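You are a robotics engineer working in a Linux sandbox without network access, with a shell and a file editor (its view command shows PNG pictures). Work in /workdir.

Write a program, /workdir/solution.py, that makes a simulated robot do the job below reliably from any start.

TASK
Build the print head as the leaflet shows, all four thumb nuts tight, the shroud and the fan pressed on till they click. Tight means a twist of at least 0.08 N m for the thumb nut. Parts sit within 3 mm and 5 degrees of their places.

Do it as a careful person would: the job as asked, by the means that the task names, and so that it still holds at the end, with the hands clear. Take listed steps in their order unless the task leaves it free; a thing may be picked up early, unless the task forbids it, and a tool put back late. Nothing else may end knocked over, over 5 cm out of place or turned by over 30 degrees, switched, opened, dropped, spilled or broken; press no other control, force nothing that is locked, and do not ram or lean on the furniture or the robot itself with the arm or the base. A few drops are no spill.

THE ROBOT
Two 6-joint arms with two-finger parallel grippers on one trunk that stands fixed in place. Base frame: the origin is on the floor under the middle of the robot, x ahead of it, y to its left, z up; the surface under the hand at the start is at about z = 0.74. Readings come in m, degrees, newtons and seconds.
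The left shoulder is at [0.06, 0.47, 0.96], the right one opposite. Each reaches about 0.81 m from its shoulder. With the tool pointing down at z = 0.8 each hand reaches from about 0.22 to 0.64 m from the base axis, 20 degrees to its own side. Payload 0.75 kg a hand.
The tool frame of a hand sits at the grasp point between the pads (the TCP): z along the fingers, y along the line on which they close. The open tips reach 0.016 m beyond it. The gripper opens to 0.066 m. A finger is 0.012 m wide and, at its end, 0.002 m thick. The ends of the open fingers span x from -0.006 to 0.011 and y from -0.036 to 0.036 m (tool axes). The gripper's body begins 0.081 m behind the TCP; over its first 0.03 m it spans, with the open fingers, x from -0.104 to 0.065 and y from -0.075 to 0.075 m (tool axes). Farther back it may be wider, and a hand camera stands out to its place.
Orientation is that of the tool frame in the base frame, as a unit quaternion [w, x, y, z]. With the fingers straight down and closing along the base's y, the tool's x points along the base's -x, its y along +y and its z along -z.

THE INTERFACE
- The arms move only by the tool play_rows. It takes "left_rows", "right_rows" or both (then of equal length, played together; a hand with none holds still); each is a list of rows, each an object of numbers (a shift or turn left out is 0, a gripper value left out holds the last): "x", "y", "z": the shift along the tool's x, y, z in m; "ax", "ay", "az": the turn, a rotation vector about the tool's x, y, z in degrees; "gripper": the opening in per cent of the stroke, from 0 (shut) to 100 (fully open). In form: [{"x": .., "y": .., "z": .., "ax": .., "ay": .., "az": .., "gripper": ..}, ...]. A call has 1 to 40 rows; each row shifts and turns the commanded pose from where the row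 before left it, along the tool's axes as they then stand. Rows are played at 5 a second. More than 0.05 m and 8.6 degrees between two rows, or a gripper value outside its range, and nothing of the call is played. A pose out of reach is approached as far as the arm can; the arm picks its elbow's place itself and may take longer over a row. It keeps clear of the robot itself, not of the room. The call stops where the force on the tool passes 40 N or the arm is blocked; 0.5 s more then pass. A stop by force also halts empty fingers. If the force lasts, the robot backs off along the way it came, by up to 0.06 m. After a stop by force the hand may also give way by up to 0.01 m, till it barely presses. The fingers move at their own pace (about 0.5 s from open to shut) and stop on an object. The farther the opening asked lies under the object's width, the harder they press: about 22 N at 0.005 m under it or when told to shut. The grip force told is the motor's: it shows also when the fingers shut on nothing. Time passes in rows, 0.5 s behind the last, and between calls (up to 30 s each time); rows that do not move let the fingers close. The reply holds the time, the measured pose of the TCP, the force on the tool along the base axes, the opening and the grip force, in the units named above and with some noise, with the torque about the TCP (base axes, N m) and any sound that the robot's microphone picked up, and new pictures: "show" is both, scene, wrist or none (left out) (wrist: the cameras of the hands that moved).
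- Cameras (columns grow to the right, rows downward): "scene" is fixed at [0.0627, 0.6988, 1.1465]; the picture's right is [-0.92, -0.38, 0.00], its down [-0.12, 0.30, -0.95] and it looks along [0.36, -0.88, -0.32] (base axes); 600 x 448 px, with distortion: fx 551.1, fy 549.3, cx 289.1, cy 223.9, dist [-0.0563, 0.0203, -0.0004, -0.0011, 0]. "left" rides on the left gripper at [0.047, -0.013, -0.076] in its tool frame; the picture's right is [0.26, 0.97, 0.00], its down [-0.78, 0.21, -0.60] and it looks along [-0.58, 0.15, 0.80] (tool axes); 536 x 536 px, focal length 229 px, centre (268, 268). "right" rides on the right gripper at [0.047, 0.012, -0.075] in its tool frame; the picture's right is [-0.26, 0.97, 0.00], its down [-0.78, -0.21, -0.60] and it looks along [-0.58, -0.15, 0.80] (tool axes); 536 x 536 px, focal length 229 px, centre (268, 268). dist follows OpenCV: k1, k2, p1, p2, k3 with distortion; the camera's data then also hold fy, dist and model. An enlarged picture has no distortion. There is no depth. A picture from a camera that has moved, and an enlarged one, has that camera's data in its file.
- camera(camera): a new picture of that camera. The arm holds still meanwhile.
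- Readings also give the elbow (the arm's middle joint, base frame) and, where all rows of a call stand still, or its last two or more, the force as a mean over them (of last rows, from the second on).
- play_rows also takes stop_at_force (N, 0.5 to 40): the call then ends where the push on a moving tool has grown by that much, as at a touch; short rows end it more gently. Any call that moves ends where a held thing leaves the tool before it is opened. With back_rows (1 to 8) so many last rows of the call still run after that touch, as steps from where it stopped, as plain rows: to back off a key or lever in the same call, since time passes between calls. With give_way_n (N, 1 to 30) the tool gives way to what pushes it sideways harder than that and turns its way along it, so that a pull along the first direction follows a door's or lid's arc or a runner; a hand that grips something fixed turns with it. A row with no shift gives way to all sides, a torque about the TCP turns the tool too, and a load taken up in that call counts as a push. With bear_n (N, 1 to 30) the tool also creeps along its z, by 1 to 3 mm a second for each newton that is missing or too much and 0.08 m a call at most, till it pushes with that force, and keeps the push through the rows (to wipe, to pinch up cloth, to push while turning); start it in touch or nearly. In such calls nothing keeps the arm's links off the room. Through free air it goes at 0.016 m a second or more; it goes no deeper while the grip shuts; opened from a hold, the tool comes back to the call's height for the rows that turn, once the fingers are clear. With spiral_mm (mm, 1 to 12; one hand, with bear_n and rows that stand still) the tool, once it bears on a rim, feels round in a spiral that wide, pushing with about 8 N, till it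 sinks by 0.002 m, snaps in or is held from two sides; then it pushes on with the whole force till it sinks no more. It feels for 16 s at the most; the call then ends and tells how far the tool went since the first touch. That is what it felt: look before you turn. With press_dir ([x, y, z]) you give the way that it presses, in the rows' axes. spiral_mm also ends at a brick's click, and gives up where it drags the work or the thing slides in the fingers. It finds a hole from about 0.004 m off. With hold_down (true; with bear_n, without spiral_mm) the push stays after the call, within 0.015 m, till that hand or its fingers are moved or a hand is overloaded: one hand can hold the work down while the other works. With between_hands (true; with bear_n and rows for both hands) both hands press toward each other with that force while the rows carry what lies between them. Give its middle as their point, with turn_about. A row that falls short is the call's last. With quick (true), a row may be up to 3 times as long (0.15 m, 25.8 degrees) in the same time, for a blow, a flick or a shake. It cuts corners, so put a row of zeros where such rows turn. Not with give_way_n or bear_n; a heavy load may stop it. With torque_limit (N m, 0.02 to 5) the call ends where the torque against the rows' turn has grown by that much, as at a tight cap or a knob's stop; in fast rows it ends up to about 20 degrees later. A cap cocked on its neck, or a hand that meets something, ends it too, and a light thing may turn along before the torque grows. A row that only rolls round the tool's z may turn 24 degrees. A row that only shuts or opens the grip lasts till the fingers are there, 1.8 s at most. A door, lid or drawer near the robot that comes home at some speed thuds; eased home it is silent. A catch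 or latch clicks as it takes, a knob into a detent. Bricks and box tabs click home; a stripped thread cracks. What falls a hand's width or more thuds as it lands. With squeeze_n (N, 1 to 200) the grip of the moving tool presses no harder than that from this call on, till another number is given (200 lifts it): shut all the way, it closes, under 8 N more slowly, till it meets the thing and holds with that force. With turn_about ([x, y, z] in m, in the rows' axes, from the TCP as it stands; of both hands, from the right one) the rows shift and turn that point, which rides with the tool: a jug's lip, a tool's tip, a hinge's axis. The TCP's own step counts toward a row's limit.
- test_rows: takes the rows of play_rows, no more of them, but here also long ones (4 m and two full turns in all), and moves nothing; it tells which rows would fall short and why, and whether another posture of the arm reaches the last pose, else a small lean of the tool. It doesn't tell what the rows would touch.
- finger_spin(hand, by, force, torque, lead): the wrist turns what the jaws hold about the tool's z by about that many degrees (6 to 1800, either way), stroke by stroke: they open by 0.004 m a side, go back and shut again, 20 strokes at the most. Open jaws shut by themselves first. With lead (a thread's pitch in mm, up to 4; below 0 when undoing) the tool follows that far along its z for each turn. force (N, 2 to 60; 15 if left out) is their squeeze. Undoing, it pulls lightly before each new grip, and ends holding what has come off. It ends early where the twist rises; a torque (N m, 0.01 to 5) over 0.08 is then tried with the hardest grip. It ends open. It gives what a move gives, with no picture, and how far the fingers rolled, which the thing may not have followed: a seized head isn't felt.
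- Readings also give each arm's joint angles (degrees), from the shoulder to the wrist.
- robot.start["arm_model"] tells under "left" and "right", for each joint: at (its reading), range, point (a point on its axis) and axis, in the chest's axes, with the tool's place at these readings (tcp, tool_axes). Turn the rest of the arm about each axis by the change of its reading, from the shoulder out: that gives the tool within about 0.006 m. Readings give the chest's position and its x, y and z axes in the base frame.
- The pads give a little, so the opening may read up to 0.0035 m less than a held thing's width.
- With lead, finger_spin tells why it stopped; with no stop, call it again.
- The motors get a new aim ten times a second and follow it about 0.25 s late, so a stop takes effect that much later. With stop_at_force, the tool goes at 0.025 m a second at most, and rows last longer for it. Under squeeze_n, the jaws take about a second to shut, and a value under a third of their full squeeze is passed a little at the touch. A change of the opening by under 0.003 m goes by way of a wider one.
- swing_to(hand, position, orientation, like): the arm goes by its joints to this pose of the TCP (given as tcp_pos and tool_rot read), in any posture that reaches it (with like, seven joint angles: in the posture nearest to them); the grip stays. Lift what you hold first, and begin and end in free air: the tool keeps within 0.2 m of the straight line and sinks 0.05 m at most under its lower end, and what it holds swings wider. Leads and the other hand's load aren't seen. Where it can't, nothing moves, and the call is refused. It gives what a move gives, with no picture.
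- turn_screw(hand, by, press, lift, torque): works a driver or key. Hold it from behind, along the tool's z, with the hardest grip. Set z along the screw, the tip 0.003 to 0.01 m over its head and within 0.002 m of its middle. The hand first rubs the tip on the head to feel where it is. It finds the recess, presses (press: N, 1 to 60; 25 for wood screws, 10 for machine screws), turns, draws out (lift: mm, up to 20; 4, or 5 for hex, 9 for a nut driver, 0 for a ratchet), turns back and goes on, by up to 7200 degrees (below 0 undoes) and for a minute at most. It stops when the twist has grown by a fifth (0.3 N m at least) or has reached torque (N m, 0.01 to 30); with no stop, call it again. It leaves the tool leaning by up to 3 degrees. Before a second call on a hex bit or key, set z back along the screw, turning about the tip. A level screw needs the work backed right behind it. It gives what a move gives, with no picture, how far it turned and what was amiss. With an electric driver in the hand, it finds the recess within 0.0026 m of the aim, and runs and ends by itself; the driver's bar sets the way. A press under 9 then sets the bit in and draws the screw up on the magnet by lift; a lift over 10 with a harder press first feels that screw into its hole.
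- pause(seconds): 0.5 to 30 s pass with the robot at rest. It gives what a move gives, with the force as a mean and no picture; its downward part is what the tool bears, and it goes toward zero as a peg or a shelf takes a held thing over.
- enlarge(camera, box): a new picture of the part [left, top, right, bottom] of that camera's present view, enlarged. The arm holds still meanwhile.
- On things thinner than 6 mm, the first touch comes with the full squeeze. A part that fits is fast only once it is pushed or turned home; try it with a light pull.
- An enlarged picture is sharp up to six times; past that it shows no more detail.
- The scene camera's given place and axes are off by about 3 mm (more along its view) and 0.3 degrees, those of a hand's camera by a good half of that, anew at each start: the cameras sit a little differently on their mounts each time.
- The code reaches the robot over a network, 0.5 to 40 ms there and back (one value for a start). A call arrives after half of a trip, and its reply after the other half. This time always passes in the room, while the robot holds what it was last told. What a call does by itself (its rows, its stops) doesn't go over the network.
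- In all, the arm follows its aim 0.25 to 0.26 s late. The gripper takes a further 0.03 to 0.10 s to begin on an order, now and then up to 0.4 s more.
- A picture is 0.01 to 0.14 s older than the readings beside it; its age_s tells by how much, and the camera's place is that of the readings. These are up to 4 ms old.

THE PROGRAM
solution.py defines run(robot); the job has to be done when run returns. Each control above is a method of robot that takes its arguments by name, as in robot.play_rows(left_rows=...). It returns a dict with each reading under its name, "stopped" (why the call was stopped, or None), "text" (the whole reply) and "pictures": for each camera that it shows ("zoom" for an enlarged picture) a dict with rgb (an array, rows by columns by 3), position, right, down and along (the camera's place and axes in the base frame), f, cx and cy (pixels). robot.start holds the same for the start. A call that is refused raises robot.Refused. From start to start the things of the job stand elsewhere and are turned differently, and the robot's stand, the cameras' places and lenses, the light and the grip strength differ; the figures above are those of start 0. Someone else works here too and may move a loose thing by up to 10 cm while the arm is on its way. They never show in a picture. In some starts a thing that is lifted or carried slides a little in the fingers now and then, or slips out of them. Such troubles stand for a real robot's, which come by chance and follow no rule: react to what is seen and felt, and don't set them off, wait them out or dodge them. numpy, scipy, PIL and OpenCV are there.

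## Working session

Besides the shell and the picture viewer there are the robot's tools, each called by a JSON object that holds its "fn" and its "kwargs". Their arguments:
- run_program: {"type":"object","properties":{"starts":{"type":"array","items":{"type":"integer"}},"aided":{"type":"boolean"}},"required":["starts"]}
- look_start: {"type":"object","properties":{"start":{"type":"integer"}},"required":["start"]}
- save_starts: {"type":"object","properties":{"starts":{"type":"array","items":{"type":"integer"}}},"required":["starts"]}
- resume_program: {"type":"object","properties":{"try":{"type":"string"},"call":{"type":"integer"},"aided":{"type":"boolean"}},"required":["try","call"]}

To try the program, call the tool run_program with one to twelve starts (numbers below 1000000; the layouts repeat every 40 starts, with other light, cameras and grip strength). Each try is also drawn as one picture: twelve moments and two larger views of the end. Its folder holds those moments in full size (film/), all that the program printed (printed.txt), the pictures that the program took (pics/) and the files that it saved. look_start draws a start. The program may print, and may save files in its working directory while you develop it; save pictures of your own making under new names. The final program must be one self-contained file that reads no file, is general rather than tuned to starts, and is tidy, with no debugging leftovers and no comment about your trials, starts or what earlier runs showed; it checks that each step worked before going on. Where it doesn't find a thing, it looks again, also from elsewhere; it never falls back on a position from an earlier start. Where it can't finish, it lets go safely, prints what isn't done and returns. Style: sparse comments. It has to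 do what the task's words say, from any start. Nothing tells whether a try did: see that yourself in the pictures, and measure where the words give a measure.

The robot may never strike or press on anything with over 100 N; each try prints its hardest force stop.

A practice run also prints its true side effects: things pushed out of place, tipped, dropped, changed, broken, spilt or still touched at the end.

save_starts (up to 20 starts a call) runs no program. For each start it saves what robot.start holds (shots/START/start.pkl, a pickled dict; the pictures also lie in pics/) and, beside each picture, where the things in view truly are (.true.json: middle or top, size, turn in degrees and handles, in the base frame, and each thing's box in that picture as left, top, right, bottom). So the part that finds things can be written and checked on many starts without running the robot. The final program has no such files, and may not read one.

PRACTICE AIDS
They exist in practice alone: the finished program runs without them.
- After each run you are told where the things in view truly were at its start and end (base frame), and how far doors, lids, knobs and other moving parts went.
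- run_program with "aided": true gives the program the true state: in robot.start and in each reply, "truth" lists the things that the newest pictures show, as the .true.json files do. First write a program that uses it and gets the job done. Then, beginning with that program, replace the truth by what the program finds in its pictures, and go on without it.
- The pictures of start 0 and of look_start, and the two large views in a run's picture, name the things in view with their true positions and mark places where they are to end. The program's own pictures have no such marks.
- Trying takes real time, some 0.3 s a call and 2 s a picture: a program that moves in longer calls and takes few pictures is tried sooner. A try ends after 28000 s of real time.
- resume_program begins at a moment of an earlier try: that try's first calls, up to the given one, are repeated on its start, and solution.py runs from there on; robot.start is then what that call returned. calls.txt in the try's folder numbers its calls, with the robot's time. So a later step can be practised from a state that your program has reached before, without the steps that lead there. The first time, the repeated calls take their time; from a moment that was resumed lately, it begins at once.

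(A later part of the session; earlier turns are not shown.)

```bash
cd /workdir; cat src/plan.py src/find.py src/models.py
```

```text
PAD = np.array([0.0035, 0, 0.012])
TIPS = np.array([(x, 0, 0.016) for x in (-0.0013, 0.0085)])
PASS = {'plate': 0.42, 'mount': 0.45, 'hotend': 0.35, 'shroud': 0.45, 'fan': 0.45, 'wheel': 0.5, 'nut': 0.5, 'round': 0.45, 'hex': 0.45}
ROUND = ('round', 'wheel', 'nut')
ANY = range(0, 360, 15)
# Nearer to the robot than this, an upright hand can't turn all the way round.
NEAREST = 0.265
# Where the fingers may close on each kind: place (mm), headings (degrees), width and height of the tips (mm).
GRIPS = {
    'round': [((0, 0), ANY, 12, 1.5)],
    'hex': [((0, 0), range(0, 360, 60), 12, 1.5)],
    'wheel': [((0, 0), ANY, 24, 2)],
    'nut': [((0, 0), ANY, 19.4, 3.5)],
    'mount': [((0, 4), (90, 270), 29.8, 10)],
    'hotend': [((0, 2), (90, 270), 22, 12)],
    'shroud': [((0, 0), range(0, 360, 90), 46, 19)],
    'fan': [((0, 0), range(0, 360, 90), 40, 2)],
    'plate': [(at, ANY, 5, DECK + 8) for at in POSTS],
}
# More of them, good enough to bring a far part nearer.
ROUGH_GRIPS = {
    'hex': [((0, 0), [a for a in ANY if a % 60], 12.6, 1.5)],
    'fan': [((0, 0), range(45, 360, 90), 54, 2.5)],
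    'mount': [((x, y), (0, 180), 20, 2.5) for x in (-35, 35) for y in (-30, 30)],
}
TURNS = {'round': ANY, 'hex': ANY, 'wheel': ANY, 'nut': ANY, 'mount': [0], 'hotend': [0], 'shroud': [0, 180], 'fan': range(0, 360, 90)}
STEEPEST = {'round': 20, 'hex': 20, 'wheel': 20, 'nut': 0, 'mount': 20, 'hotend': 20, 'shroud': 10, 'fan': 10}


class Grasp:
    """The hand's pose T on a part; with a sideways lean it comes at the pose onto, and the part rolls into line."""

    def __init__(self, kind, at, yaw, width, height, tilt, lean=0, rough=False):
        R = rot([0, 0, np.radians(yaw)]) @ rot([0, -np.radians(tilt), 0]) @ DOWN
        pad = R @ (PAD - [0.003 * (kind == 'nut' and not tilt), 0, 0])
        self.T = frame([at[0] / 1000 - pad[0], at[1] / 1000 - pad[1], height / 1000 - (TIPS @ R[2]).min()], R)
        pivot = frame(apply(self.T, PAD) * [1, 1, 0] + UP * height / 1000)
        self.onto = pivot @ frame(R=rot(np.cross(R[:, 1], UP) * np.radians(lean))) @ inv(pivot) @ self.T
        self.width, self.tilt, self.lean = width / 1000, tilt, lean
        self.opening = min(self.width + 0.018, STROKE)
        self.cost = (tilt / 15) ** 2 + 0.3 * (tilt != 0) + abs(lean) / 3 + 3 * rough


def grasps(kind, steepest, higher=0):
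    tilts = [t for t in (0, 10, -10, 20, -20, 30, -30, 38, 44, 48) if abs(t) <= steepest]
    rough = ROUGH_GRIPS.get(kind, []) if steepest > 20 else []
    leans = (0, 12, -12, 24, -24) if kind == 'hotend' and steepest > 20 else (0,)
    return [Grasp(kind, at, yaw, width, height + higher, tilt, lean, (at, yaws, width, height) in rough)
            for at, yaws, width, height in GRIPS[kind] + rough for yaw in yaws for tilt in tilts for lean in leans]


def handle_of(bench):
    """The kind and height (mm) of the topmost piece in the plate's middle by which it can be slid, if any."""
    found = [(kind, T[2, 3] * 1000) for shape, T in bench.pieces for kind in ('mount', 'hotend', 'shroud') if shape is SHAPES[kind]]
    return found[-1] if found else None


def grasps_on(bench, part, steepest):
    if part is not bench.plate or len(bench.pieces) == 1:
        return grasps(part.kind, steepest)
    kind, height = handle_of(bench) or ('plate', max(T[2, 3] for _, T in bench.pieces) * 1000 - DECK + 3)
    return grasps(kind, min(steepest, 20 if handle_of(bench) else 50), height)


def strain(arm, T):
    """A quick measure of how awkward poses are for an arm."""
    out = T[..., :3, 3] - T[..., :3, 2] * arm.chain.hand - arm.shoulder - arm.model()[1]
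    length = np.linalg.norm(out, axis=-1)
    spare = arm.chain.stretch - length
    x, y = -T[..., 0, 0], -T[..., 1, 0]
    roll = np.arctan2(out[..., 0] * y - out[..., 1] * x, out[..., 0] * x + out[..., 1] * y)
    return np.where((spare > 0.006) & (length > 0.27) & (body_gap(T) > 0), 0.04 / np.maximum(spare, 0.006) + 9 * (spare < 0.012) + 0.12 * roll ** 2, np.inf)


def workable(bench, arm, T, width, part, cache):
    """The added cost of a pose once reach and neighbours are checked; infinite where it won't do."""
    key = (arm.side, round(width, 4), *np.round(T[:3] + 1e-7, 4).ravel())
    if key not in cache:
        cache[key] = np.inf
        for margin, cost in ((0.006, 0), (0.0015, 9)):
            low, high = (arm.solve(shifted(T, UP * z), margin) for z in (0, 0.045))
            if low is not None and high is not None:
                room = bench.room(shifted(T, UP * 0.003), width, part)
                # With the wrist nearly straight, the forearm has to roll far.
                rolling = 2 * max(low[3] ** 2, high[3] ** 2) + 3 * abs(low[3] - high[3]) + 3 * (low[4] * high[4] < 0)
                if room > 0.002:
                    cache[key] = cost + rolling + 0.012 / room - 1
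                break
    return cache[key]


def plan_move(bench, part, seats, steepest, cache, worth=None, limit=np.inf):
    """The best (cost, arm, grasp, seat) that takes a part to one of the seats; worth adds a cost by the hand's poses there."""
    options, source, choices = [], part.T, grasps_on(bench, part, steepest)
    for arm in bench.arms:
        for grasp in choices:
            hand = source @ grasp.onto
            failed = sum(side == arm.side and np.trace(R.T @ hand[:3, :3]) > 2.7 for side, R in part.missed)
            first = grasp.cost + strain(arm, hand) + 0.15 * arm.parked + 4 * failed
            if first < limit:
                ends = seats @ grasp.T
                costs = first + strain(arm, ends) + (worth(ends) if worth else 0)
                order = np.argsort(costs)[:np.sum(costs < limit)]
                options += [(costs[i], arm, grasp, seats[i]) for i in np.r_[order[:12], order[12::len(order) // 20 + 1]]]
    best = None
    for cost, arm, grasp, seat in sorted(options, key=lambda o: o[0]):
        if cost >= limit:
            break
        cost += workable(bench, arm, source @ grasp.onto, grasp.opening, part, cache)
        if cost < limit:
            cost += workable(bench, arm, seat @ grasp.T, grasp.width + 0.008, part, cache)
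        if cost < limit and min(clearance(shape, F, part.shape, np.eye(4)) for shape, F in
                                hand_parts(grasp.onto, grasp.opening) + [(SHAPES['palm'], grasp.onto)]) > 0.002:
            limit, best = cost, (cost, arm, grasp, seat)
    return best


def upright(arm, points, height):
    """The strain of a hand that points straight down over these places."""
    poses = np.tile(np.eye(4), (len(points), 1, 1))
    out = points[:, :2] - arm.shoulder[:2]
    poses[:, :2, 0], poses[:, 2, 2] = -out, -1
    poses[:, :2, 3], poses[:, 2, 3] = points[:, :2], TABLE + height
    return strain(arm, poses)


def outline(part, T):
    return cv2.convexHull(apply(T, part.shape.corners)[:, :2].astype(np.float32))[:, 0]


def apart(hull, points):
    """How far points lie outside a convex outline, at the least."""
    side = np.roll(hull, -1, 0) - hull
    normal = side[:, ::-1] * [1, -1] / (np.linalg.norm(side, axis=1)[:, None] + 1e-12)
    return (points @ normal.T - (normal * hull).sum(1)).max(1)


def between(a, b):
    return min(apart(a, b).min(), apart(b, a).min())


def reaching(bench, place):
    """The arms that can work upright at a place with ease."""
    at = place[None, :3, 3]
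    return [arm for arm in bench.arms if at[0, 0] > NEAREST - 0.005 and upright(arm, at, at[0, 2] - TABLE + 0.06)[0] < 2.5]


def plate_places(bench):
    """Places for the plate where the hands reach its posts well, each with the parts in its way; best first."""
    plate, places = bench.plate, []
    others, here = [(p, outline(p, p.T)) for p in bench.lying(plate)], outline(plate, plate.T)
    poses = [frame([x, y, TABLE]) @ turned(heading(plate.T) + a) for x in np.arange(0.28, 0.47, 0.01)
             for y in np.arange(-0.2, 0.201, 0.0125) for a in np.radians([0, -22, 22])]
    for T in [plate.T] + poses:
        points = apply(T, np.c_[np.vstack([POSTS, [0, 0]]), np.zeros(5)] / 1000)
        costs = np.array([upright(arm, points, 0.09) for arm in bench.arms])
        cost = costs.min(0).sum() + 0.5 * np.minimum(costs.max(0), 3).sum() + 1.5 * (not np.allclose(T, plate.T))
        hull = outline(plate, T)
        cost += 60 * max(NEAREST + 0.05 - points[:, 0].min(), 0)
        if cost < np.inf and points[:, 0].min() > NEAREST and bench.table.holds(hull, 0.012):
            gaps = [(p, between(hull, edge)) for p, edge in others]
            blocking = [p for p, d in gaps if d < 0.014]
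            if handle_of(bench):
                cost += 10 * np.linalg.norm(T[:2, 3] - plate.T[:2, 3])
                hull = cv2.convexHull(np.vstack([hull, here]))[:, 0]
                blocking = [p for p, edge in others if p in blocking or between(hull, edge) < min(0.014, between(here, edge) - 0.002)]
            cost += sum(0.7 + 20 * p.shape.radius for p in blocking) + sum(0.3 for _, d in gaps if 0.014 <= d < 0.03)
            places.append((cost, T, hull, blocking))
    return sorted(places, key=lambda o: o[0])


def free_places(bench, part, arms, keep_free=None):
    """Poses on the table, clear of the rest, where one of these arms reaches a part well, and the cost of each."""
    points = np.array([(x, y, TABLE) for x in np.arange(NEAREST, 0.6, 0.0125) for y in np.arange(-0.36, 0.361, 0.0125)])
    span = np.linalg.norm(part.shape.corners[:, :2], axis=1).max()
    hulls = [outline(p, p.T) for p in bench.lying(part)] + ([] if keep_free is None else [keep_free])
    free = np.min([apart(hull, points[:, :2]) for hull in hulls] + [bench.table.margin(points) + 0.006], axis=0) - span
    costs = np.min([upright(arm, points, 0.06) for arm in arms], axis=0) * 3 + 2 * np.linalg.norm(points - part.T[:3, 3], axis=1)
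    cramped = np.min([np.linalg.norm((points - arm.shoulder)[:, :2], axis=1) for arm in bench.arms], axis=0) < 0.3
    costs = np.where((free > 0.016) & ~cramped, costs + 0.03 / np.clip(free, 0.01, 0.04), np.inf)
    turns = np.array([turned(heading(part.T) + a) for a in np.radians(range(0, 360, 20))])
    keep = np.flatnonzero(costs < np.inf)
    return np.array([frame(points[i]) @ turns for i in keep]).reshape(-1, 4, 4), np.repeat(costs[keep], len(turns))


def plan_relay(bench, parts, arms, keep_free=None):
    """The best (part, plan) that lays one of these parts where one of these arms reaches it well, or None."""
    best = None
    for part in parts:
        seats, costs = free_places(bench, part, arms, keep_free)
        plan = plan_move(bench, part, seats, 50, {}, lambda _: costs, best[1][0] if best else np.inf)
        best = (part, plan) if plan else best
    return best


# Radius of a part's spot on the table, and how much wider the bare ring round it is.
SIZES = [(0.042, 1.75, ('plate', 'mount')), (0.019, 2.0, ('shroud', 'fan', 'hotend')),
         (0.0095, 1.8, ('wheel', 'nut')), (0.0055, 1.9, ('round', 'hex'))]
# Least and greatest brightness, red to green and blue to green, relative to the wood.
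TONES = {
    'dark': ((0, 0.8, 0.9), (0.9, 1.08, 1.55)), 'grey': ((0.4, 0.78, 1.05), (9, 1.03, 1.55)),
    'light': ((0.9, 0.78, 1.05), (9, 1.03, 1.55)), 'brass': ((0, 0.85, 0), (9, 1.45, 0.85)),
    'red': ((0, 1.3, 0.8), (9, 9, 1.4)), 'orange': ((0, 1.17, 0.5), (9, 1.8, 1.1)),
    'blue': ((0, 0, 1.55), (9, 0.7, 9)), 'teal': ((0, 0, 0.95), (9, 0.74, 1.5)),
}


def share(view, points, name):
    """The share of these points that have a colour."""
    r, g, b = (view.sample(view.norm, view.project(points)[0][None])[0] + 0.03).T
    tone = np.c_[g, r / g, b / g]
    return ((tone > TONES[name][0]) & (tone < TONES[name][1])).all(1).mean()


def coloured(view, body):
    """The share of a fitted body's sample points that have the colour they should."""
    shares = []
    for name, points in body.shape.colours:
        points = apply(body.T, np.array(points) / 1000)
        points = points[view.open_to(points, [(body.shape, body.T, -0.0003), *body.blockers])]
        if len(points) > 1:
            shares.append(share(view, points, name))
    return np.mean(shares) if shares else 0


def foreign(view):
    """Where a picture shows something other than wood, be that in shade or overexposed."""
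    r, g, b = np.moveaxis(view.norm + 0.03, -1, 0)
    g = np.where(view.rgb[..., 1] > 240, np.maximum(g, b), g)
    r = np.where(view.rgb[..., 0] > 240, np.maximum(r, g), r)
    tone = np.log(np.dstack([g, r / g, b / g]))
    bare = ((g > 0.36) & (np.abs(tone[..., 1]) < 0.11) & (np.abs(tone[..., 2]) < 0.16)).astype(np.float32)
    weight = cv2.GaussianBlur(bare, (0, 0), 9) + 1e-3
    local = cv2.GaussianBlur(tone * bare[..., None], (0, 0), 9) / weight[..., None]
    odd = (np.linalg.norm((tone - local) / [0.45, 0.09, 0.13], axis=2) > 1) | (weight < 0.15)
    return cv2.morphologyEx(odd.astype(np.uint8), cv2.MORPH_CLOSE, np.ones((3, 3), np.uint8))


class Table:
    """A map of the table top, seen from above."""

    CELL, LOW = 0.002, np.array([0.1, -0.56])

    def __init__(self):
        self.votes = np.zeros((340, 560), np.float32)
        self.covered = np.zeros(self.votes.shape, np.uint8)
        self.depth = None

    @property
    def points(self):
        cells = np.moveaxis(np.indices(self.votes.shape), 0, -1)
        return np.dstack([self.LOW + cells * self.CELL, np.full(self.votes.shape, TABLE + 0.003)])

    def cells(self, points):
        return np.clip(np.round((points[:, :2] - self.LOW) / self.CELL).astype(np.int32), 0, np.array(self.votes.shape, np.int32) - 1)

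    def flatten(self, view, blockers):
        """Which cells a picture shows, and which of them aren't bare."""
        points = self.points
        coarse = points[1::3, 1::3]
        seen = view.open_to(coarse.reshape(-1, 3), blockers).reshape(coarse.shape[:2]) & view.steep(coarse)
        seen = (cv2.resize(seen.astype(np.float32), self.votes.shape[::-1]) > 0.9).astype(np.float32)
        return seen, seen * view.sample(foreign(view).astype(np.float32), view.project(points)[0])

    def spots(self, view, blockers, least):
        """Pixels where something of a part's size stands out, with the kinds of that size and colour; large ones first."""
        seen, odd = self.flatten(view, blockers)
        points, out = self.points, []
        for radius, wider, kinds in SIZES:
            k = radius / self.CELL
            n = int(k * wider + 2)
            d = np.hypot(*np.mgrid[-n:n + 1, -n:n + 1])
            (inside, a), (around, b) = ([cv2.filter2D(m, -1, (zone / zone.sum()).astype(np.float32)) for m in (odd, seen)]
                                        for zone in (d <= k, np.abs(d - k * wider) < 1.5))
            score = (inside / (a + 1e-3) - around / (b + 1e-3)) * (a > 0.8) * (b > 0.5)
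            disc = np.c_[np.argwhere(d <= k) - n, np.zeros((d <= k).sum())] * self.CELL
            while score.max() > least:
                i, j = np.unravel_index(score.argmax(), score.shape)
                fitting = [kind for kind in kinds if share(view, points[i, j] + disc, SHAPES[kind].colours[0][0]) > 0.08]
                out.append((view.project(points[i, j])[0], fitting))
                cv2.circle(score, (int(j), int(i)), int(1.5 * k) + 1, 0, -1)
        return out

    def see(self, view, blockers):
        seen, odd = self.flatten(view, blockers)
        self.votes += seen - 2 * odd
        self.depth = None

    def cover(self, hull):
        cv2.fillConvexPoly(self.covered, self.cells(hull)[:, ::-1].copy(), 1)
        self.depth = None

    def margin(self, points):
        """How far points lie inside the part of the table that is free of strange things."""
        if self.depth is None:
            free = (self.votes > 0).astype(np.uint8) | cv2.dilate(self.covered, np.ones((13, 13), np.uint8))
            free = cv2.medianBlur(free, 3)
            free &= cv2.dilate(cv2.fillConvexPoly(np.zeros_like(free), cv2.convexHull(cv2.findNonZero(self.covered)), 1),
                               cv2.getStructuringElement(cv2.MORPH_ELLIPSE, (61, 61)))
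            inside, outside = (cv2.distanceTransform(m, cv2.DIST_L2, 5) for m in (free, 1 - free))
            self.depth = (inside - outside) * self.CELL
        return self.depth[tuple(self.cells(points).T)]

    def holds(self, hull, margin):
        rim = np.vstack([hull + (np.roll(hull, 1, 0) - hull) * t for t in np.arange(0, 1, 0.2)])
        return self.margin(rim).min() >= margin

POSTS = np.array([(-40, 30), (40, 30), (-40, -30), (40, -30)])
DECK, POST_TOP = 6, 41


def plate_shape():
    s = Shape(2.5)
    s.prism(rounded(-54, 54, -44, 44, 5.9), DECK - 1.8, DECK, inner=0.3)
    s.box(-16, 16, 34.3, 42.8, DECK, DECK + 8.9)
    for at in POSTS:
        s.lathe([(2.5, DECK), (2.5, POST_TOP - 1.5), (1.4, POST_TOP)], at, 12, inner=0)
        s.mark(circle(1.4, at, 8), POST_TOP, 0.4)
    s.colours = [('dark', [(x, y, DECK) for x in (-45, -20, 0, 20, 45) for y in (-35, -12, 12)]),
                 ('red', [(x, 39, DECK + 8.9) for x in (-10, 0, 10)])]
    return s


def round_shape():
    s = Shape(1.5)
    s.lathe([(5.5, 0), (6, 0.5), (6, 8.5)], inner=0)
    s.mark(circle(5.5), 9)
    s.mark(circle(3.3), 9, 0.8)
    s.mark(circle(2.8), 8.5, 0.4)
    s.colours = [('grey', [(*p, 9) for p in circle(4.4, sides=8)])]
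    return s


def hex_shape():
    s = Shape(1.5)
    s.lathe([(6.79, 0), (6.79, 9)], sides=6)
    s.mark(circle(2.95), 9, 0.7)
    s.colours = [('brass', [(*p, 9) for p in circle(4.5, sides=8)])]
    return s


def wheel_shape():
    s = Shape(2)
    s.lathe([(9.9, 0), (12, 1.9), (12, 8.1), (9.9, 10)], inner=0)
    s.mark(circle(8.05), 10)
    s.mark(circle(3.3), 10, 0.5)
    s.colours = [('dark', [(*p, 9.5) for p in circle(10.2, sides=8)]), ('grey', [(*p, 10) for p in circle(5.6, sides=8)])]
    return s


def nut_shape():
    s = Shape(2)
    s.lathe([(9.62, 0), (9.62, 10)], weight=0.6)
    s.mark(circle(4.255), 10, 1.5)
    s.colours = [('blue', [(*p, 10) for p in circle(7, sides=8)])]
    return s


def mount_shape():
    s = Shape(2.5)
    s.prism(rounded(-52, 52, 20, 40, 3), 4, 8, inner=0.4)
    s.prism(rounded(-52, 52, -40, -20, 3), 4, 8, inner=0.4)
    s.box(-23, 23, -22, 22, 4, 8, inner=0.4)
    for at in POSTS:
        s.lathe([(5, 0), (5, 4)], at, 8, weight=0)
        s.mark(circle(2.8, at, 16), 8)
    rail = [(11.3, 8), (14.9, 8), (11.3, 16.3), (14.9, 16.3), (12.3, 18), (13.9, 18)]
    for k in (-1, 1):
        s.solid([(k * x, y, z) for y in (-8, 19.2) for x, z in rail], weight=0.3, inner=0.5)
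        s.solid([(k * x, y, z) for z, d in ((8, 0), (23.3, 0), (25.7, 1.2))
                 for x in (6.3 + d, 17) for y in (23.6 + d, 28.8 - d)], weight=0.4)
    s.box(-6.3, 6.3, 23.6, 28.8, 8, 13, weight=0)
    s.colours = [('orange', [(x, y, 8) for x in (-48, -28, 0, 28, 48) for y in (-34, -25, 35)] + [(19, 0, 8), (-19, 0, 8)])]
    return s


def hotend_shape():
    s = Shape(2)
    s.box(-11, 11, -10.8, 15, 0, 22, inner=0.3, weight=0.6)
    s.solid([(x * (10 - 0.8 * (i != 0)), -20.75 + y * (6.25 - 0.8 * (i != 1)), 11 + z * (7.5 - 0.8 * (i != 2)))
             for x in (-1, 1) for y in (-1, 1) for z in (-1, 1) for i in range(3)], inner=0)
    for r0, r1, y0, y1, weight, inner in [(0.5, 2.6, -34, -31.2, 0.5, 0), (3.8, 3.8, -31.2, -27, 0.5, 0), (8, 8, 15, 20.2, 0.5, 0.3),
                                          (6, 6, 20.2, 26.2, 0.5, 0), (8, 8, 26.2, 30, 0.7, 0.3), (3.2, 3.2, 30, 34, 1, 0)]:
        s.lathe([(r0, y0), (r1, y1)], (0, 11), 16, 'y', weight=weight, inner=inner)
    s.colours = [('grey', [(x, y, 22) for x in (-6, 0, 6) for y in (-6, 2, 10)]),
                 ('red', [(x, y, 18.5) for x in (-6, 0, 6) for y in (-23, -19)])]
    return s


def shroud_shape():
    s = Shape(2.5)
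    s.box(-23, 23, -23, 23, 23, 26, inner=0.5)
    s.mark(circle(14, sides=32), 26)
    for k in (-1, 1):
        s.box(k * 15, k * 20, -23, 23, 0, 23, inner=0.4)
        for j in (-1, 1):
            s.box(k * 20.6, k * 23, j * 12.3, j * 23, 26, 31, inner=0.3)
            s.box(k * 12.3, k * 23, j * 20.6, j * 23, 26, 31, inner=0.3)
    s.colours = [('teal', [(*p, 26) for p in circle(18, sides=12)])]
    return s


def fan_shape():
    s = Shape(2.5)
    s.prism(rounded(-20, 20, -20, 20, 3), 0, 10, inner=0.4)
    s.mark(circle(9, sides=32), 10)
    s.mark(circle(18.4, sides=32), 10, 0.3)
    for k in (-1, 1):
        for j in (-1, 1):
            s.mark(circle(1.6, (16 * k, 16 * j), 10), 10, 0.3)
    s.colours = [('dark', [(*p, 10) for p in circle(16, sides=12)]), ('light', [(*p, 10) for p in circle(5, sides=6)])]
    return s


def finger_shape(k):
    s = Shape(2)
    tip = [(x, y, 16) for x in (-1.3, 8.5) for y in (0.2, 2.3)]
    root = [(21.4, 4.8, -40), (-19.7, 4.8, -40), (21.1, 22, -40), (-18, 22, -40)]
    s.solid([(x, k * y, z) for x, y, z in tip + root], inner=0)
    bow = [(21, -40), (29, -47), (31.5, -54), (30, -61), (24, -68), (21, -95), (-26, -95), (-26, -57), (-19, -40)]
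    s.solid([(x, k * y, z) for x, z in bow for y in (4.5 - (z + 40) * 0.08, 25)], weight=0)
    return s


def palm_shape():
    s = Shape(8)
    s.box(-30, 30, -75, 75, -200, -81)
    s.box(25, 65, -28, 28, -111, -66)
    s.box(-112, -25, -28, 28, -165, -81)
    return s


SHAPES = {name: s.done() for name, s in {
    'plate': plate_shape(), 'round': round_shape(), 'hex': hex_shape(),
    'wheel': wheel_shape(), 'nut': nut_shape(), 'mount': mount_shape(), 'hotend': hotend_shape(),
    'shroud': shroud_shape(), 'fan': fan_shape(), 'finger+': finger_shape(1), 'finger-': finger_shape(-1),
    'palm': palm_shape()}.items()}
```

```bash
cd /workdir; cat src/arm.py; cat src/debug.py
```

```text
TABLE = 0.74
STROKE = 0.066
DOWN = np.diag([-1.0, 1, -1])
UP = np.array([0, 0, 1.0])
BULK = np.array([(0, 0.047, -0.07, 1), (0, -0.047, -0.07, 1), (0.029, 0, -0.09, 1)])


def shifted(T, d):
    return frame(d) @ T


def turned(yaw):
    return frame(R=rot([0, 0, yaw]))


def heading(T):
    return np.arctan2(T[1, 0], T[0, 0])


def camera_pose(pic):
    return frame(pic['position'], Rotation.from_matrix(np.array([pic['right'], pic['down'], pic['along']]).T).as_matrix())


def opening(width):
    return {'gripper': float(np.clip(width / STROKE * 100, 0, 100))}


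def body_gap(T):
    """How far hands at these poses keep from the robot's own sloping front."""
    p = T[..., :3, :] @ BULK.T
    return (p[..., 0, :] + 0.2 * np.minimum(p[..., 2, :] - 0.83, 0.045)).min(-1) - 0.205


def hand_parts(T, width):
    return [(SHAPES['finger+'], T @ frame([0, width / 2, 0])), (SHAPES['finger-'], T @ frame([0, -width / 2, 0]))]


class Setback(Exception):
    """Something went otherwise than planned; a fresh look may put it right."""


class Filter:
    """A Kalman filter over the errors of both arms and the places of the parts."""

    def __init__(self):
        self.x, self.P = np.zeros(0), np.zeros((0, 0))

    def add(self, mean, sigma):
        n = len(self.x)
        self.x = np.r_[self.x, mean]
        self.P = np.pad(self.P, (0, len(mean)))
        self.P[n:, n:] = np.diag(np.square(sigma))
        return slice(n, len(self.x))

    def reset(self, at, mean, sigma):
        self.x[at], self.P[at], self.P[:, at] = mean, 0, 0
        self.loosen(at, sigma)

    def loosen(self, at, sigma):
        self.P[at, at] += np.diag(np.square(sigma))

    def fade(self, at, keep, sigma):
        self.x[at] *= keep
        self.P[at] *= keep
        self.P[:, at] *= keep
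        self.loosen(at, sigma * np.sqrt(1 - keep ** 2))

    def update(self, H, info, pull):
        PH = self.P @ H.T
        K = PH @ np.linalg.inv(np.eye(len(H)) + info @ H @ PH)
        self.x += K @ pull
        self.P -= K @ info @ PH.T
        self.P = (self.P + self.P.T) / 2


class Arm:
    """One arm: where its hand truly is, and moves that make up for the joints' friction."""

    GIVE = np.radians([0.66, 0.66, 0.34, 0.9, 0.87, 2])
    LOADED = 0.22
    LOCAL = np.r_[[0.0009] * 3, [0.004] * 3]

    def __init__(self, robot, side, filt):
        self.robot, self.side, self.filt = robot, side, filt
        self.chain = Chain(robot.start, side)
        self.sign = 1 if side == 'left' else -1
        self.shoulder = self.chain.points[1]
        self.aim = None
        self.take(robot.start)
        self.q_seen = self.q
        self.q_mid = self.chain.ik(frame([0.42, 0.18 * self.sign, TABLE + 0.06], rot([0, 0, -0.7 * self.sign]) @ DOWN), self.q)
        self.mid, self.J_mid = self.chain.jacobian(self.q_mid)
        self.offsets = filt.add(np.zeros(6), np.radians([0.7, 0.7, 1.2, 2.5, 2.5, 3]))
        self.shift = filt.add(np.zeros(3), [0.004] * 3)
        self.mounting = filt.add(np.zeros(6), [0.0008] * 3 + [0.003] * 3)
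        self.local = filt.add(np.zeros(6), self.LOCAL)
        pic = robot.start['pictures'][side]
        self.eye = inv(self.chain.fk(self.q)) @ camera_pose(pic)
        self.lens = pic['f'], np.array([pic['cx'], pic['cy']]), np.array(pic['rgb'].shape[1::-1])
        self.wood, self.held, self.parked, self.snaps, self.pops = None, None, False, 0, 0

    def model(self):
        x = self.filt.x
        dq, local, mount = x[self.offsets], x[self.local], x[self.mounting]
        shift = x[self.shift] + local[:3] + self.mid[:3, 3] - self.chain.fk(self.q_mid + dq)[:3, 3]
        return dq, shift, rot(local[3:]), frame(mount[:3], rot(mount[3:]))

    def pose(self, q=None):
        dq, shift, R, mount = self.model()
        T = self.chain.fk((self.q if q is None else q) + dq)
        return frame(T[:3, 3] + shift, R @ T[:3, :3]) @ mount

    def slopes(self, point):
        """How the hand's true pose, taken at a point, changes with the filter's state."""
        T, J = self.chain.jacobian(self.q + self.filt.x[self.offsets])
        H = np.zeros((6, len(self.filt.x)))
        H[:, self.offsets] = J
        H[:3, self.offsets] -= self.J_mid[:3]
        H[:3, self.shift] = np.eye(3)
        H[:, self.mounting] = np.kron(np.eye(2), T[:3, :3])
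        H[:, self.local] = np.eye(6)
        H[:3] += np.cross(H[3:].T, point - T[:3, 3]).T
        return H

    def solve(self, goal, margin=0.0, near=None):
        """Joint readings that bring the hand to a true pose, or None; the wrist is flipped if that is nearer to near."""
        dq, shift, R, mount = self.model()
        T = goal @ inv(mount)
        q = self.chain.closed_ik(frame(T[:3, 3] - shift, R.T @ T[:3, :3]), margin)
        if q is None:
            return None
        if near is not None and abs(q[3] - near[3]) > np.pi / 2 and abs(q[4]) < 0.7:
            q[3:] = q[3] - np.pi * np.sign(q[3] - near[3]), -q[4], q[5] + np.pi
        q = q - dq
        q[5] = (q[5] + np.pi) % (2 * np.pi) - np.pi
        room = np.minimum(q - self.chain.limits[:, 0], self.chain.limits[:, 1] - q)
        clear = not margin or body_gap(self.chain.fk(q)) > margin + 0.003
        return q if clear and room.min() > 0.015 + 3.5 * margin else None

    def take(self, reply):
        """Keep the readings; the torques tell how far each joint's command, its aim, is ahead of it."""
        side = self.side
        self.q, self.width = self.chain.read(reply, side), reply[side + '_grip_width']
        self.force = np.array(reply.get(side + '_mean force', reply[side + '_force']))
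        _, points, axes = self.chain.links(self.q)
        self.torques = -np.r_[np.cross(axes, points[4] - points)[:3] @ self.force, axes[3:] @ reply[side + '_ft_torque']]
        felt = self.q + self.lag(self.torques)
        known = self.aim is not None and not reply.get('stopped') and np.abs(felt - self.aim).max() < 0.03
        self.aim = 0.55 * felt + 0.45 * self.aim if known else felt
        return reply

    def lag(self, torques):
        soft = np.clip(self.GIVE * torques, *self.dead_band(self.q) * 1.25)
        return soft + (self.GIVE * torques - soft) * self.LOADED

    def dead_band(self, q):
        """How far each joint's command must lead, backward and forward, for it to slide."""
        r = self.lever(q)
        return np.radians([[-0.14, -0.34 - 2.41 * r, -0.44, -0.05, -0.18, -0.11], [0.14, 0.22 + 1.19 * r, 0.33, 0.05, 0.18, 0.11]])

    def lever(self, q):
        points = self.chain.links(q)[1]
        return np.linalg.norm((points[4] - points[1])[:2])

    @property
    def press(self):
        """The force with which the hand bears down, once it has been sent downward."""
        return (self.torques[1] - 1.15 * self.dead_band(self.q)[1, 1] / self.GIVE[1]) / self.lever(self.q)

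    def play(self, rows, **kw):
        self.parked = False
        reply = self.take(self.robot.play_rows(**{self.side + '_rows': rows}, **kw))
        stopped, heard = reply['stopped'], str(reply.get('heard'))
        self.snaps, self.pops = self.snaps + heard.count('snap'), self.pops + heard.count('pop')
        if stopped:  #DBG
            print('  STOP', self.side, stopped)  #DBG
        if self.held and self.width < self.held.width / 2:
            kind, self.held = self.held.kind, None
            raise Setback('the %s slipped out' % kind)
        return not stopped

    def rows(self, aims):
        rows = []
        for a, b in zip([self.aim] + aims, aims):
            e = gap(self.chain.fk(b), self.chain.fk(a))
            n = int(max(np.linalg.norm(e[:3]) / 0.046, np.linalg.norm(e[3:]) / 0.145, np.abs(b - a).max() / 0.145)) + 1
            poses = [self.chain.fk(q) for q in np.linspace(a, b, n + 1)]
            for A, B in zip(poses, poses[1:]):
                D = inv(A) @ B
                rows.append(dict(zip(('x', 'y', 'z', 'ax', 'ay', 'az'), np.r_[D[:3, 3], np.degrees(rotvec(D[:3, :3]))].tolist())))
        return rows

    def send(self, rows, aim, **kw):
        for i in range(0, len(rows), 40):
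            self.aim = aim
            if not self.play(rows[i:i + 40], **kw):
                return False
        return True

    def follow(self, path, grip=None, still=2, **kw):
        """Go through joint readings, one to a row; each joint is led by its dead band."""
        slack, last, aims = self.aim - self.q, self.q, []
        before = self.q, self.torques, self.aim  #DBG
        for q in path:
            going = np.abs(q - last) > np.radians(0.03)
            slack = np.where(going, np.where(q > last, *self.dead_band(q)[::-1]), slack)
            last = np.where(going, q, last)
            aims.append(last + slack)
        rows = self.rows(aims)
        if grip is not None:
            rows[0].update(opening(grip))
        done = self.send(rows + [{}] * still, aims[-1], **kw)
        dbg.move(self, before, path, [before[2]] + aims, still, 0)  #DBG
        return done

    def lean(self, force, then=()):
        """Bear straight down on what the hand touches, or with no force take the weight off it; more rows may follow."""
        torques = -self.chain.jacobian(self.q)[1][2] * force
        torques[1] += bool(force) * 1.15 * self.dead_band(self.q)[1, 1] / self.GIVE[1]
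        aim = self.q + self.lag(torques)
        return self.send(self.rows([aim]) + list(then), aim)

    def bear(self, force):
        """Lean on what the hand touches till the press is there."""
        self.lean(force)
        for _ in range(4):
            missing = force - self.press
            if abs(missing) < 1.5 + force / 20:
                break
            aim = self.aim - 0.35 * self.GIVE * self.chain.jacobian(self.q)[1][2] * missing
            self.send(self.rows([aim]), aim)
        print('    bear', force, 'press %.1f' % self.press, self.force)  #DBG

    def line(self, goal, step):
        """Joint readings along a straight line to a true pose."""
        start, path = self.pose(), [self.q]
        e = gap(goal, start)
        n = int(max(np.linalg.norm(e[:3]) / step, np.linalg.norm(e[3:]) / 0.12)) + 1
        for t in np.arange(1, n + 1) / n:
            q = self.solve(frame(start[:3, 3] + e[:3] * t, rot(e[3:] * t) @ start[:3, :3]), near=path[-1])
            path += [] if q is None else [q]
        return path[1:]

    def move(self, goal, step=0.015, **kw):
        path = self.line(goal, step)
        return bool(path) and self.follow(path, **kw)

    def miss(self, goal, point):
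        now = self.pose()
        return np.r_[apply(goal, point) - apply(now, point), gap(goal, now)[3:]]

    def nudge(self, goal, point):
        """A small level correction, made with the joints that have little friction."""
        T, J = self.chain.jacobian(self.q)
        J[:3] += np.cross(J[3:].T, T[:3, :3] @ point).T
        w, free = np.r_[5000, 5000, 0, 100, 100, 300], [0, 3, 4, 5]
        A = np.vstack([J[:, free] * w[:, None], np.diag([300, 100, 100, 60])])
        q = self.q.copy()
        q[free] += np.linalg.lstsq(A, np.r_[self.miss(goal, point) * w, np.zeros(4)], rcond=None)[0]
        return self.follow([q])

    def settle(self, goal, point, across=0.0007, height=0.0015, lean=0.025, tries=8):
        for left in range(tries, -1, -1):
            e = self.miss(goal, point)
            print('    settle', (e * MM).round(2))  #DBG
            level = abs(e[2]) < height and np.abs(e[3:]).max() < lean
            if level and np.hypot(*e[:2]) < across:
                return True
            if left:
                self.nudge(goal, point) if level and np.hypot(*e[:2]) < 0.003 else self.move(goal)
        return False

    @property
    def twist(self):
        """The clockwise torque of the last joint, its own friction included."""
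        return self.torques[5] * self.chain.clockwise

    @property
    def wound(self):
        return self.q[5] * self.chain.clockwise

    def roll(self, turn, step=23.9, before=(), after=(), **kw):
        """Turn the last joint alone, clockwise."""
        n = int(abs(np.degrees(turn)) / step) + 1
        rows = [*before, *[{'az': np.degrees(turn) / n}] * n, *after]
        return self.send(rows, self.aim + np.eye(6)[5] * turn * self.chain.clockwise, **kw)

    def jaws(self, width, **kw):
        return self.play([opening(width)], **kw)

    def picture(self, box=None):
        if box is None:
            pic = self.robot.camera(camera=self.side)['pictures'][self.side]
        else:
            pic = self.robot.enlarge(camera=self.side, box=[int(v) for v in box])['pictures']['zoom']
        e = gap(self.chain.fk(self.q), self.chain.fk(self.q_seen))
        keep = np.exp(-np.linalg.norm(e[:3]) / 0.15 - np.linalg.norm(e[3:]) / 2 - 0.01)
        self.filt.fade(self.local, keep, self.LOCAL)
        self.q_seen = self.q
        view = View(pic, self.pose() @ self.eye, self.wood)
        if self.wood is None and box is None:
            self.wood = view.wood
        return view

    def box_around(self, points, least=80):
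        """A square of the hand's picture that holds points given in the hand's frame."""
        c = apply(inv(self.eye), points)
        f, centre, size = self.lens
        uv = c[:, :2] / c[:, 2:] * f + centre
        half = min(max(least / 2, np.ptp(uv, axis=0).max() / 2 + 10), size.min() / 2)
        mid = np.clip((uv.min(0) + uv.max(0)) / 2, half, size - half)
        return np.r_[mid - half, mid + half]

    def box_at(self, point, radius):
        return self.box_around(apply(inv(self.pose()), point + radius * np.vstack([np.eye(3), -np.eye(3)])), 90)

    def blockers(self, T=None, margin=0.001):
        T = self.pose() if T is None else T
        out = [(shape, F, margin) for shape, F in hand_parts(T, self.width)]
        if self.held:
            out.append((self.held.shape, T @ self.held.grip, 0.0015))
        return out

    def fit_fingers(self, views):
        """Find how the camera truly sits to the fingers, from pictures of the open hand."""
        tips = Shape.joined([(shape, T) for shape, T in hand_parts(np.eye(4), STROKE)])
        tips.weight = tips.weight * (tips.pts[:, 2] > -0.025)
        fits = []
        for view in views:
            T, view.T = view.T, self.eye
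            tries = []
            for z in (-0.004, 0, 0.004):
                for x, y in ((0, 0), (0.002, 0), (-0.002, 0), (0, 0.002), (0, -0.002)):
                    body = Body(tips, np.eye(4), spread([0.003] * 3 + [0.001] * 3))
                    body.T = frame([x - z / 2, y, z])
                    tries.append(refine(view, body))
            fits.append(max(tries, key=lambda b: b.score))
            view.T = T
        best = max(b.score for b in fits)
        error = np.median([gap(b.T, np.eye(4)) for b in fits if b.score > best - 0.1], axis=0)
        print('fingers', self.side, [round(b.score, 2) for b in fits], (np.array([b.T[:3, 3] for b in fits]) * 1000).round(1).tolist())  #DBG
        self.eye = inv(frame(error[:3], rot(error[3:]))) @ self.eye



import pickle, time, base64, zlib
np.set_printoptions(precision=2, suppress=True, linewidth=200)
NAMES = {'carriage plate': 'plate', 'round spacer': 'round', 'hex spacer': 'hex', 'carriage wheel': 'wheel', 'thumb nut': 'nut',
         'hot end mount': 'mount', 'hot end': 'hotend', 'fan shroud': 'shroud', 'hot end fan': 'fan'}
MM = np.r_[[1000] * 3, [57.3] * 3]


_log = open('log.txt', 'w', buffering=1)
_print = print


def print(*a, **k):
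    _print(*a, **k, file=_log)


class Spy:
    def __init__(self, robot):
        self.robot, self.start, self.Refused, self.calls, self.last = robot, robot.start, robot.Refused, 0, robot.start
        self.truth, self.said = robot.start.get('truth', []), set()

    def __getattr__(self, name):
        def call(**kw):
            r = getattr(self.robot, name)(**kw)
            self.calls += 1
            self.last = r
            dbg.clock = r.get('clock', dbg.clock)
            if r.get('truth'):
                self.truth = r['truth']
            if r.get('heard'):
                print('  HEARD', self.calls, r['heard'])
            return r
        return call


class Debug:
    def __init__(self):
        self.n, self.fits, self.clock, self.notes, self.robot, self.t0 = 0, [], 0, [], None, time.time()

    def fit(self, view, part, body, good, T):
        idx, _ = view.edges(body.shape, body.T, body.blockers, 600)
        if len(idx):
            self.fits.append((view.project(apply(body.T, body.shape.pts[idx]))[0], good))
        if body.count >= 16:
            self.notes.append('%s%s %.2f/%d s%.0f %s' % ('' if good else '!', part.kind, body.score, body.count, getattr(body, 'surprise', 0),
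                                                      (gap(body.T, T)[:3] * 1000).round(1).tolist()))

    def cand(self, kind, body):
        self.cands.append((body.score, '%s %.2f/%d c%.2f s%.0f' % (kind, body.score, body.count, body.colour, getattr(body, 'surprise', 0)), kind))
        best = {}
        for c in sorted(self.cands):
            best[c[2]] = c[1]
        self.notes = list(best.values())

    def spot(self, at, kinds):
        self.cands = []
        print('   spot pic ', (at[:2] * 1000).round(), kinds)

    def grip(self, view, part, body, arm):
        idx, _ = view.edges(body.shape, body.T, body.blockers, 600)
        self.fits.append((view.project(apply(body.T, body.shape.pts[idx]))[0], 2))
        print('    grip %.2f/%d s%.0f' % (body.score, body.count, getattr(body, 'surprise', 0)), body.T[:3, 3] * 1000, 'moved', gap(body.T, part.grip) * MM, 'w', arm.width)

    def view(self, view, arm):
        self.n += 1
        cv2.imwrite('r%03d.jpg' % self.n, view.rgb[..., ::-1], [cv2.IMWRITE_JPEG_QUALITY, 95, cv2.IMWRITE_JPEG_SAMPLING_FACTOR, cv2.IMWRITE_JPEG_SAMPLING_FACTOR_444])
        pickle.dump(dict(f=view.f, c=view.c, T=view.T, eye=arm.eye, width=arm.width, side=arm.side, wood=view.wood, fits=self.fits,
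                         held=arm.held and (arm.held.kind, arm.held.grip), truth=self.robot.truth, q=arm.q), open('r%03d.pkl' % self.n, 'wb'))
        print('   pic %d (call %d, %.0f s)' % (self.n, self.robot.calls, self.clock), '; '.join(self.notes[:5]), '+%d/%d' % (sum(n[0] != '!' for n in self.notes[5:]), len(self.notes[5:])))
        self.fits, self.notes = [], []

    def move(self, arm, before, path, aims, still, push):
        pass

    def true(self, kind, near):
        ts = [t for t in self.robot.truth if NAMES.get(t['name']) == kind]
        if ts:
            t = min(ts, key=lambda t: np.linalg.norm(np.array(t['centre'][:2]) - near[:2]))
            print('    TRUE', kind, t['centre'], 'yaw', t.get('yaw'), 'tilt', t.get('tilt'), t.get('foot_top_z'), 'mine', (near * 1000).round(1))

    def nut(self, work, before):
        at = work.place[:3, 3]
        print('    nut turns %.2f plate turned %.1f' % (work.turns, np.degrees(gap(work.bench.plate.T, before)[5])),
              [(t['name'][:3], t['centre'], t['yaw'], t['tilt']) for t in self.robot.truth
               if t['name'] == 'carriage plate' or t['name'] == 'thumb nut' and np.linalg.norm(np.array(t['centre'][:2]) - at[:2]) < 0.025])

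    def restore(self, robot):
        benches = [loads(zlib.decompress(base64.b64decode(s))) for s in STATE]
        bench = min(benches, key=lambda b: sum(np.abs(a.q - a.chain.read(robot.start, a.side)).sum() for a in b.arms))
        bench.__dict__.setdefault('doubts', [])
        for p in bench.parts:
            p.__dict__.setdefault('missed', [])
            p.__dict__.setdefault('score', 0.7)
        self.n = 1000
        for arm in bench.arms:
            arm.robot, arm.aim = robot, None
            arm.__dict__.setdefault('snaps', 0), arm.__dict__.setdefault('pops', 0)
            arm.take(robot.start)
        return bench

    def save(self, bench, tag):
        robots = [a.robot for a in bench.arms]
        for a in bench.arms:
            a.robot = None
        try:
            open('state_%04d_%s.pkl' % (self.robot.calls, tag), 'wb').write(dumps(bench))
        finally:
            for a, r in zip(bench.arms, robots):
                a.robot = r


def dumps(obj):
    import io
    class P(pickle.Pickler):
        def persistent_id(self, o):
            if isinstance(o, type) and globals().get(o.__name__) is o and o.__module__ == Debug.__module__:
                return ('class', o.__name__)
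            for k, s in SHAPES.items():
                if o is s:
                    return ('shape', k)
            if isinstance(o, dict) and 'pictures' in o and 'arm_model' not in o and o['pictures']:
                o['pictures'] = {}
    f = io.BytesIO()
    P(f).dump(obj)
    return f.getvalue()


def loads(data):
    import io
    class U(pickle.Unpickler):
        def persistent_load(self, p):
            return globals()[p[1]] if p[0] == 'class' else SHAPES[p[1]]
    return U(io.BytesIO(data)).load()


dbg = Debug()
```

```bash
cd /workdir; grep -n -E '^==|found|Trying|gather|forget|closed|down' runs/038_start25/log.txt | cut -c1-200 | head -90; ls runs/038_start25 | head -30
```

```text
5:  found mount [544.49 189.37] -107 0.90 1.00
8:  found plate [444.59  50.74] -100 0.82 1.00
13:  found hotend [387.13 198.27] 163 0.61 0.94
20:  found nut [370.59 109.67] -0 0.94 1.00
23:  found wheel [556.76  73.97] -0 0.88 1.00
34:  found wheel [606.89 -37.04] -0 0.91 0.92
45:  found hex [279.21 103.23] 36 0.75 1.00
48:  found hex [320.91 124.92] 29 0.80 1.00
51:  found round [324.73 -45.15] -0 0.77 1.00
87:  found nut [473.98 -29.55] 0 0.89 1.00
94:  found round [372.8   67.11] 0 0.73 1.00
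113:  found fan [ 287.99 -208.81] 24 0.94 1.00
116:  found nut [ 420.65 -208.83] 0 0.93 1.00
130:  found shroud [ 541.44 -118.3 ] 128 0.79 1.00
133:  found wheel [ 573.39 -215.04] 0 0.89 1.00
136:  found wheel [ 544.85 -265.96] 0 0.88 1.00
139:  found nut [ 604.58 -277.98] 0 0.94 1.00
144:== site [ 0.33 -0.02] ['round']
145:== pick round [333.89 -44.02] right tilt 0 0 width 0.012 clock 48
148:Trying again: the round is not where it was.
152:  found round [ 340.46 -137.44] -0 0.65 1.00
159:  gather ['round']
161:== site [ 0.33 -0.02] []
162:== pick plate [449.92  56.85] left tilt 0 0 width 0.005 clock 65
168:    closed 0.0037 [-0.85  0.49 -0.81  0.1   0.05  0.26]
172:    down [330. -25.] [-0.1   0.13  0.5   0.01  0.08  0.19] press 0.5
174:== pick round [372.25  67.38] left tilt 0 0 width 0.012 clock 85
180:    closed 0.0107 [-0.19 -0.07  0.65  0.2   0.05 -0.08]
198:== pick round [ 340.9  -137.37] right tilt 0 0 width 0.012 clock 108
205:    closed 0.0107 [ 0.68  0.44 -0.08 -0.   -0.   -0.14]
231:== pick hex [280.99 102.  ] left tilt 0 0 width 0.012 clock 138
237:    closed 0.0111 [-0.72  0.22  0.3   0.02  0.2  -0.18]
282:== pick hex [321.62 125.85] left tilt 10 0 width 0.012 clock 186
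290:    closed 0.0111 [ 0.66 -1.02 -0.3  -0.42 -0.06  0.08]
319:== pick wheel [ 545.58 -265.98] right tilt 10 0 width 0.024 clock 218
325:    closed 0.0226 [-1.04 -1.12 -1.15  0.09  0.36  0.07]
343:== pick wheel [ 573.83 -215.03] right tilt 10 0 width 0.024 clock 243
349:    closed 0.0226 [-0.72  0.31 -0.33 -0.24  0.35  0.12]
382:== pick wheel [560.44  86.1 ] left tilt 20 0 width 0.024 clock 274
388:    closed 0.0226 [-0.12 -0.04  0.74 -0.26  0.19 -0.12]
405:Trying again: there is no wheel within reach.
411:  gather ['wheel']
419:  gather ['wheel']
425:  gather ['wheel']
435:  gather ['wheel']
439:  found wheel [615.66 -22.57] -0 0.88 0.94
440:Trying again: there is no wheel within reach.
444:  found wheel [616.   -22.92] -0 0.90 0.94
445:Trying again: there is no wheel within reach.
449:  found wheel [616.24 -23.03] -0 0.91 0.94
450:Trying again: there is no wheel within reach.
454:  found wheel [616.24 -22.76] -0 0.90 0.94
455:Trying again: there is no wheel within reach.
459:  found wheel [616.11 -22.83] 0 0.88 0.94
460:Trying again: there is no wheel within reach.
464:  found wheel [616.21 -22.71] -0 0.90 0.94
465:Trying again: there is no wheel within reach.
469:  found wheel [615.8  -22.77] -0 0.90 0.94
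470:Trying again: there is no wheel within reach.
calls.txt
film
film.png
log.txt
pics
printed.txt
r001.jpg
r001.pkl
r002.jpg
r002.pkl
r003.jpg
r003.pkl
r004.jpg
r004.pkl
r005.jpg
r005.pkl
r006.jpg
r006.pkl
r007.jpg
r007.pkl
r008.jpg
r008.pkl
r009.jpg
r009.pkl
r010.jpg
r010.pkl
r011.jpg
r011.pkl
r012.jpg
r012.pkl
```

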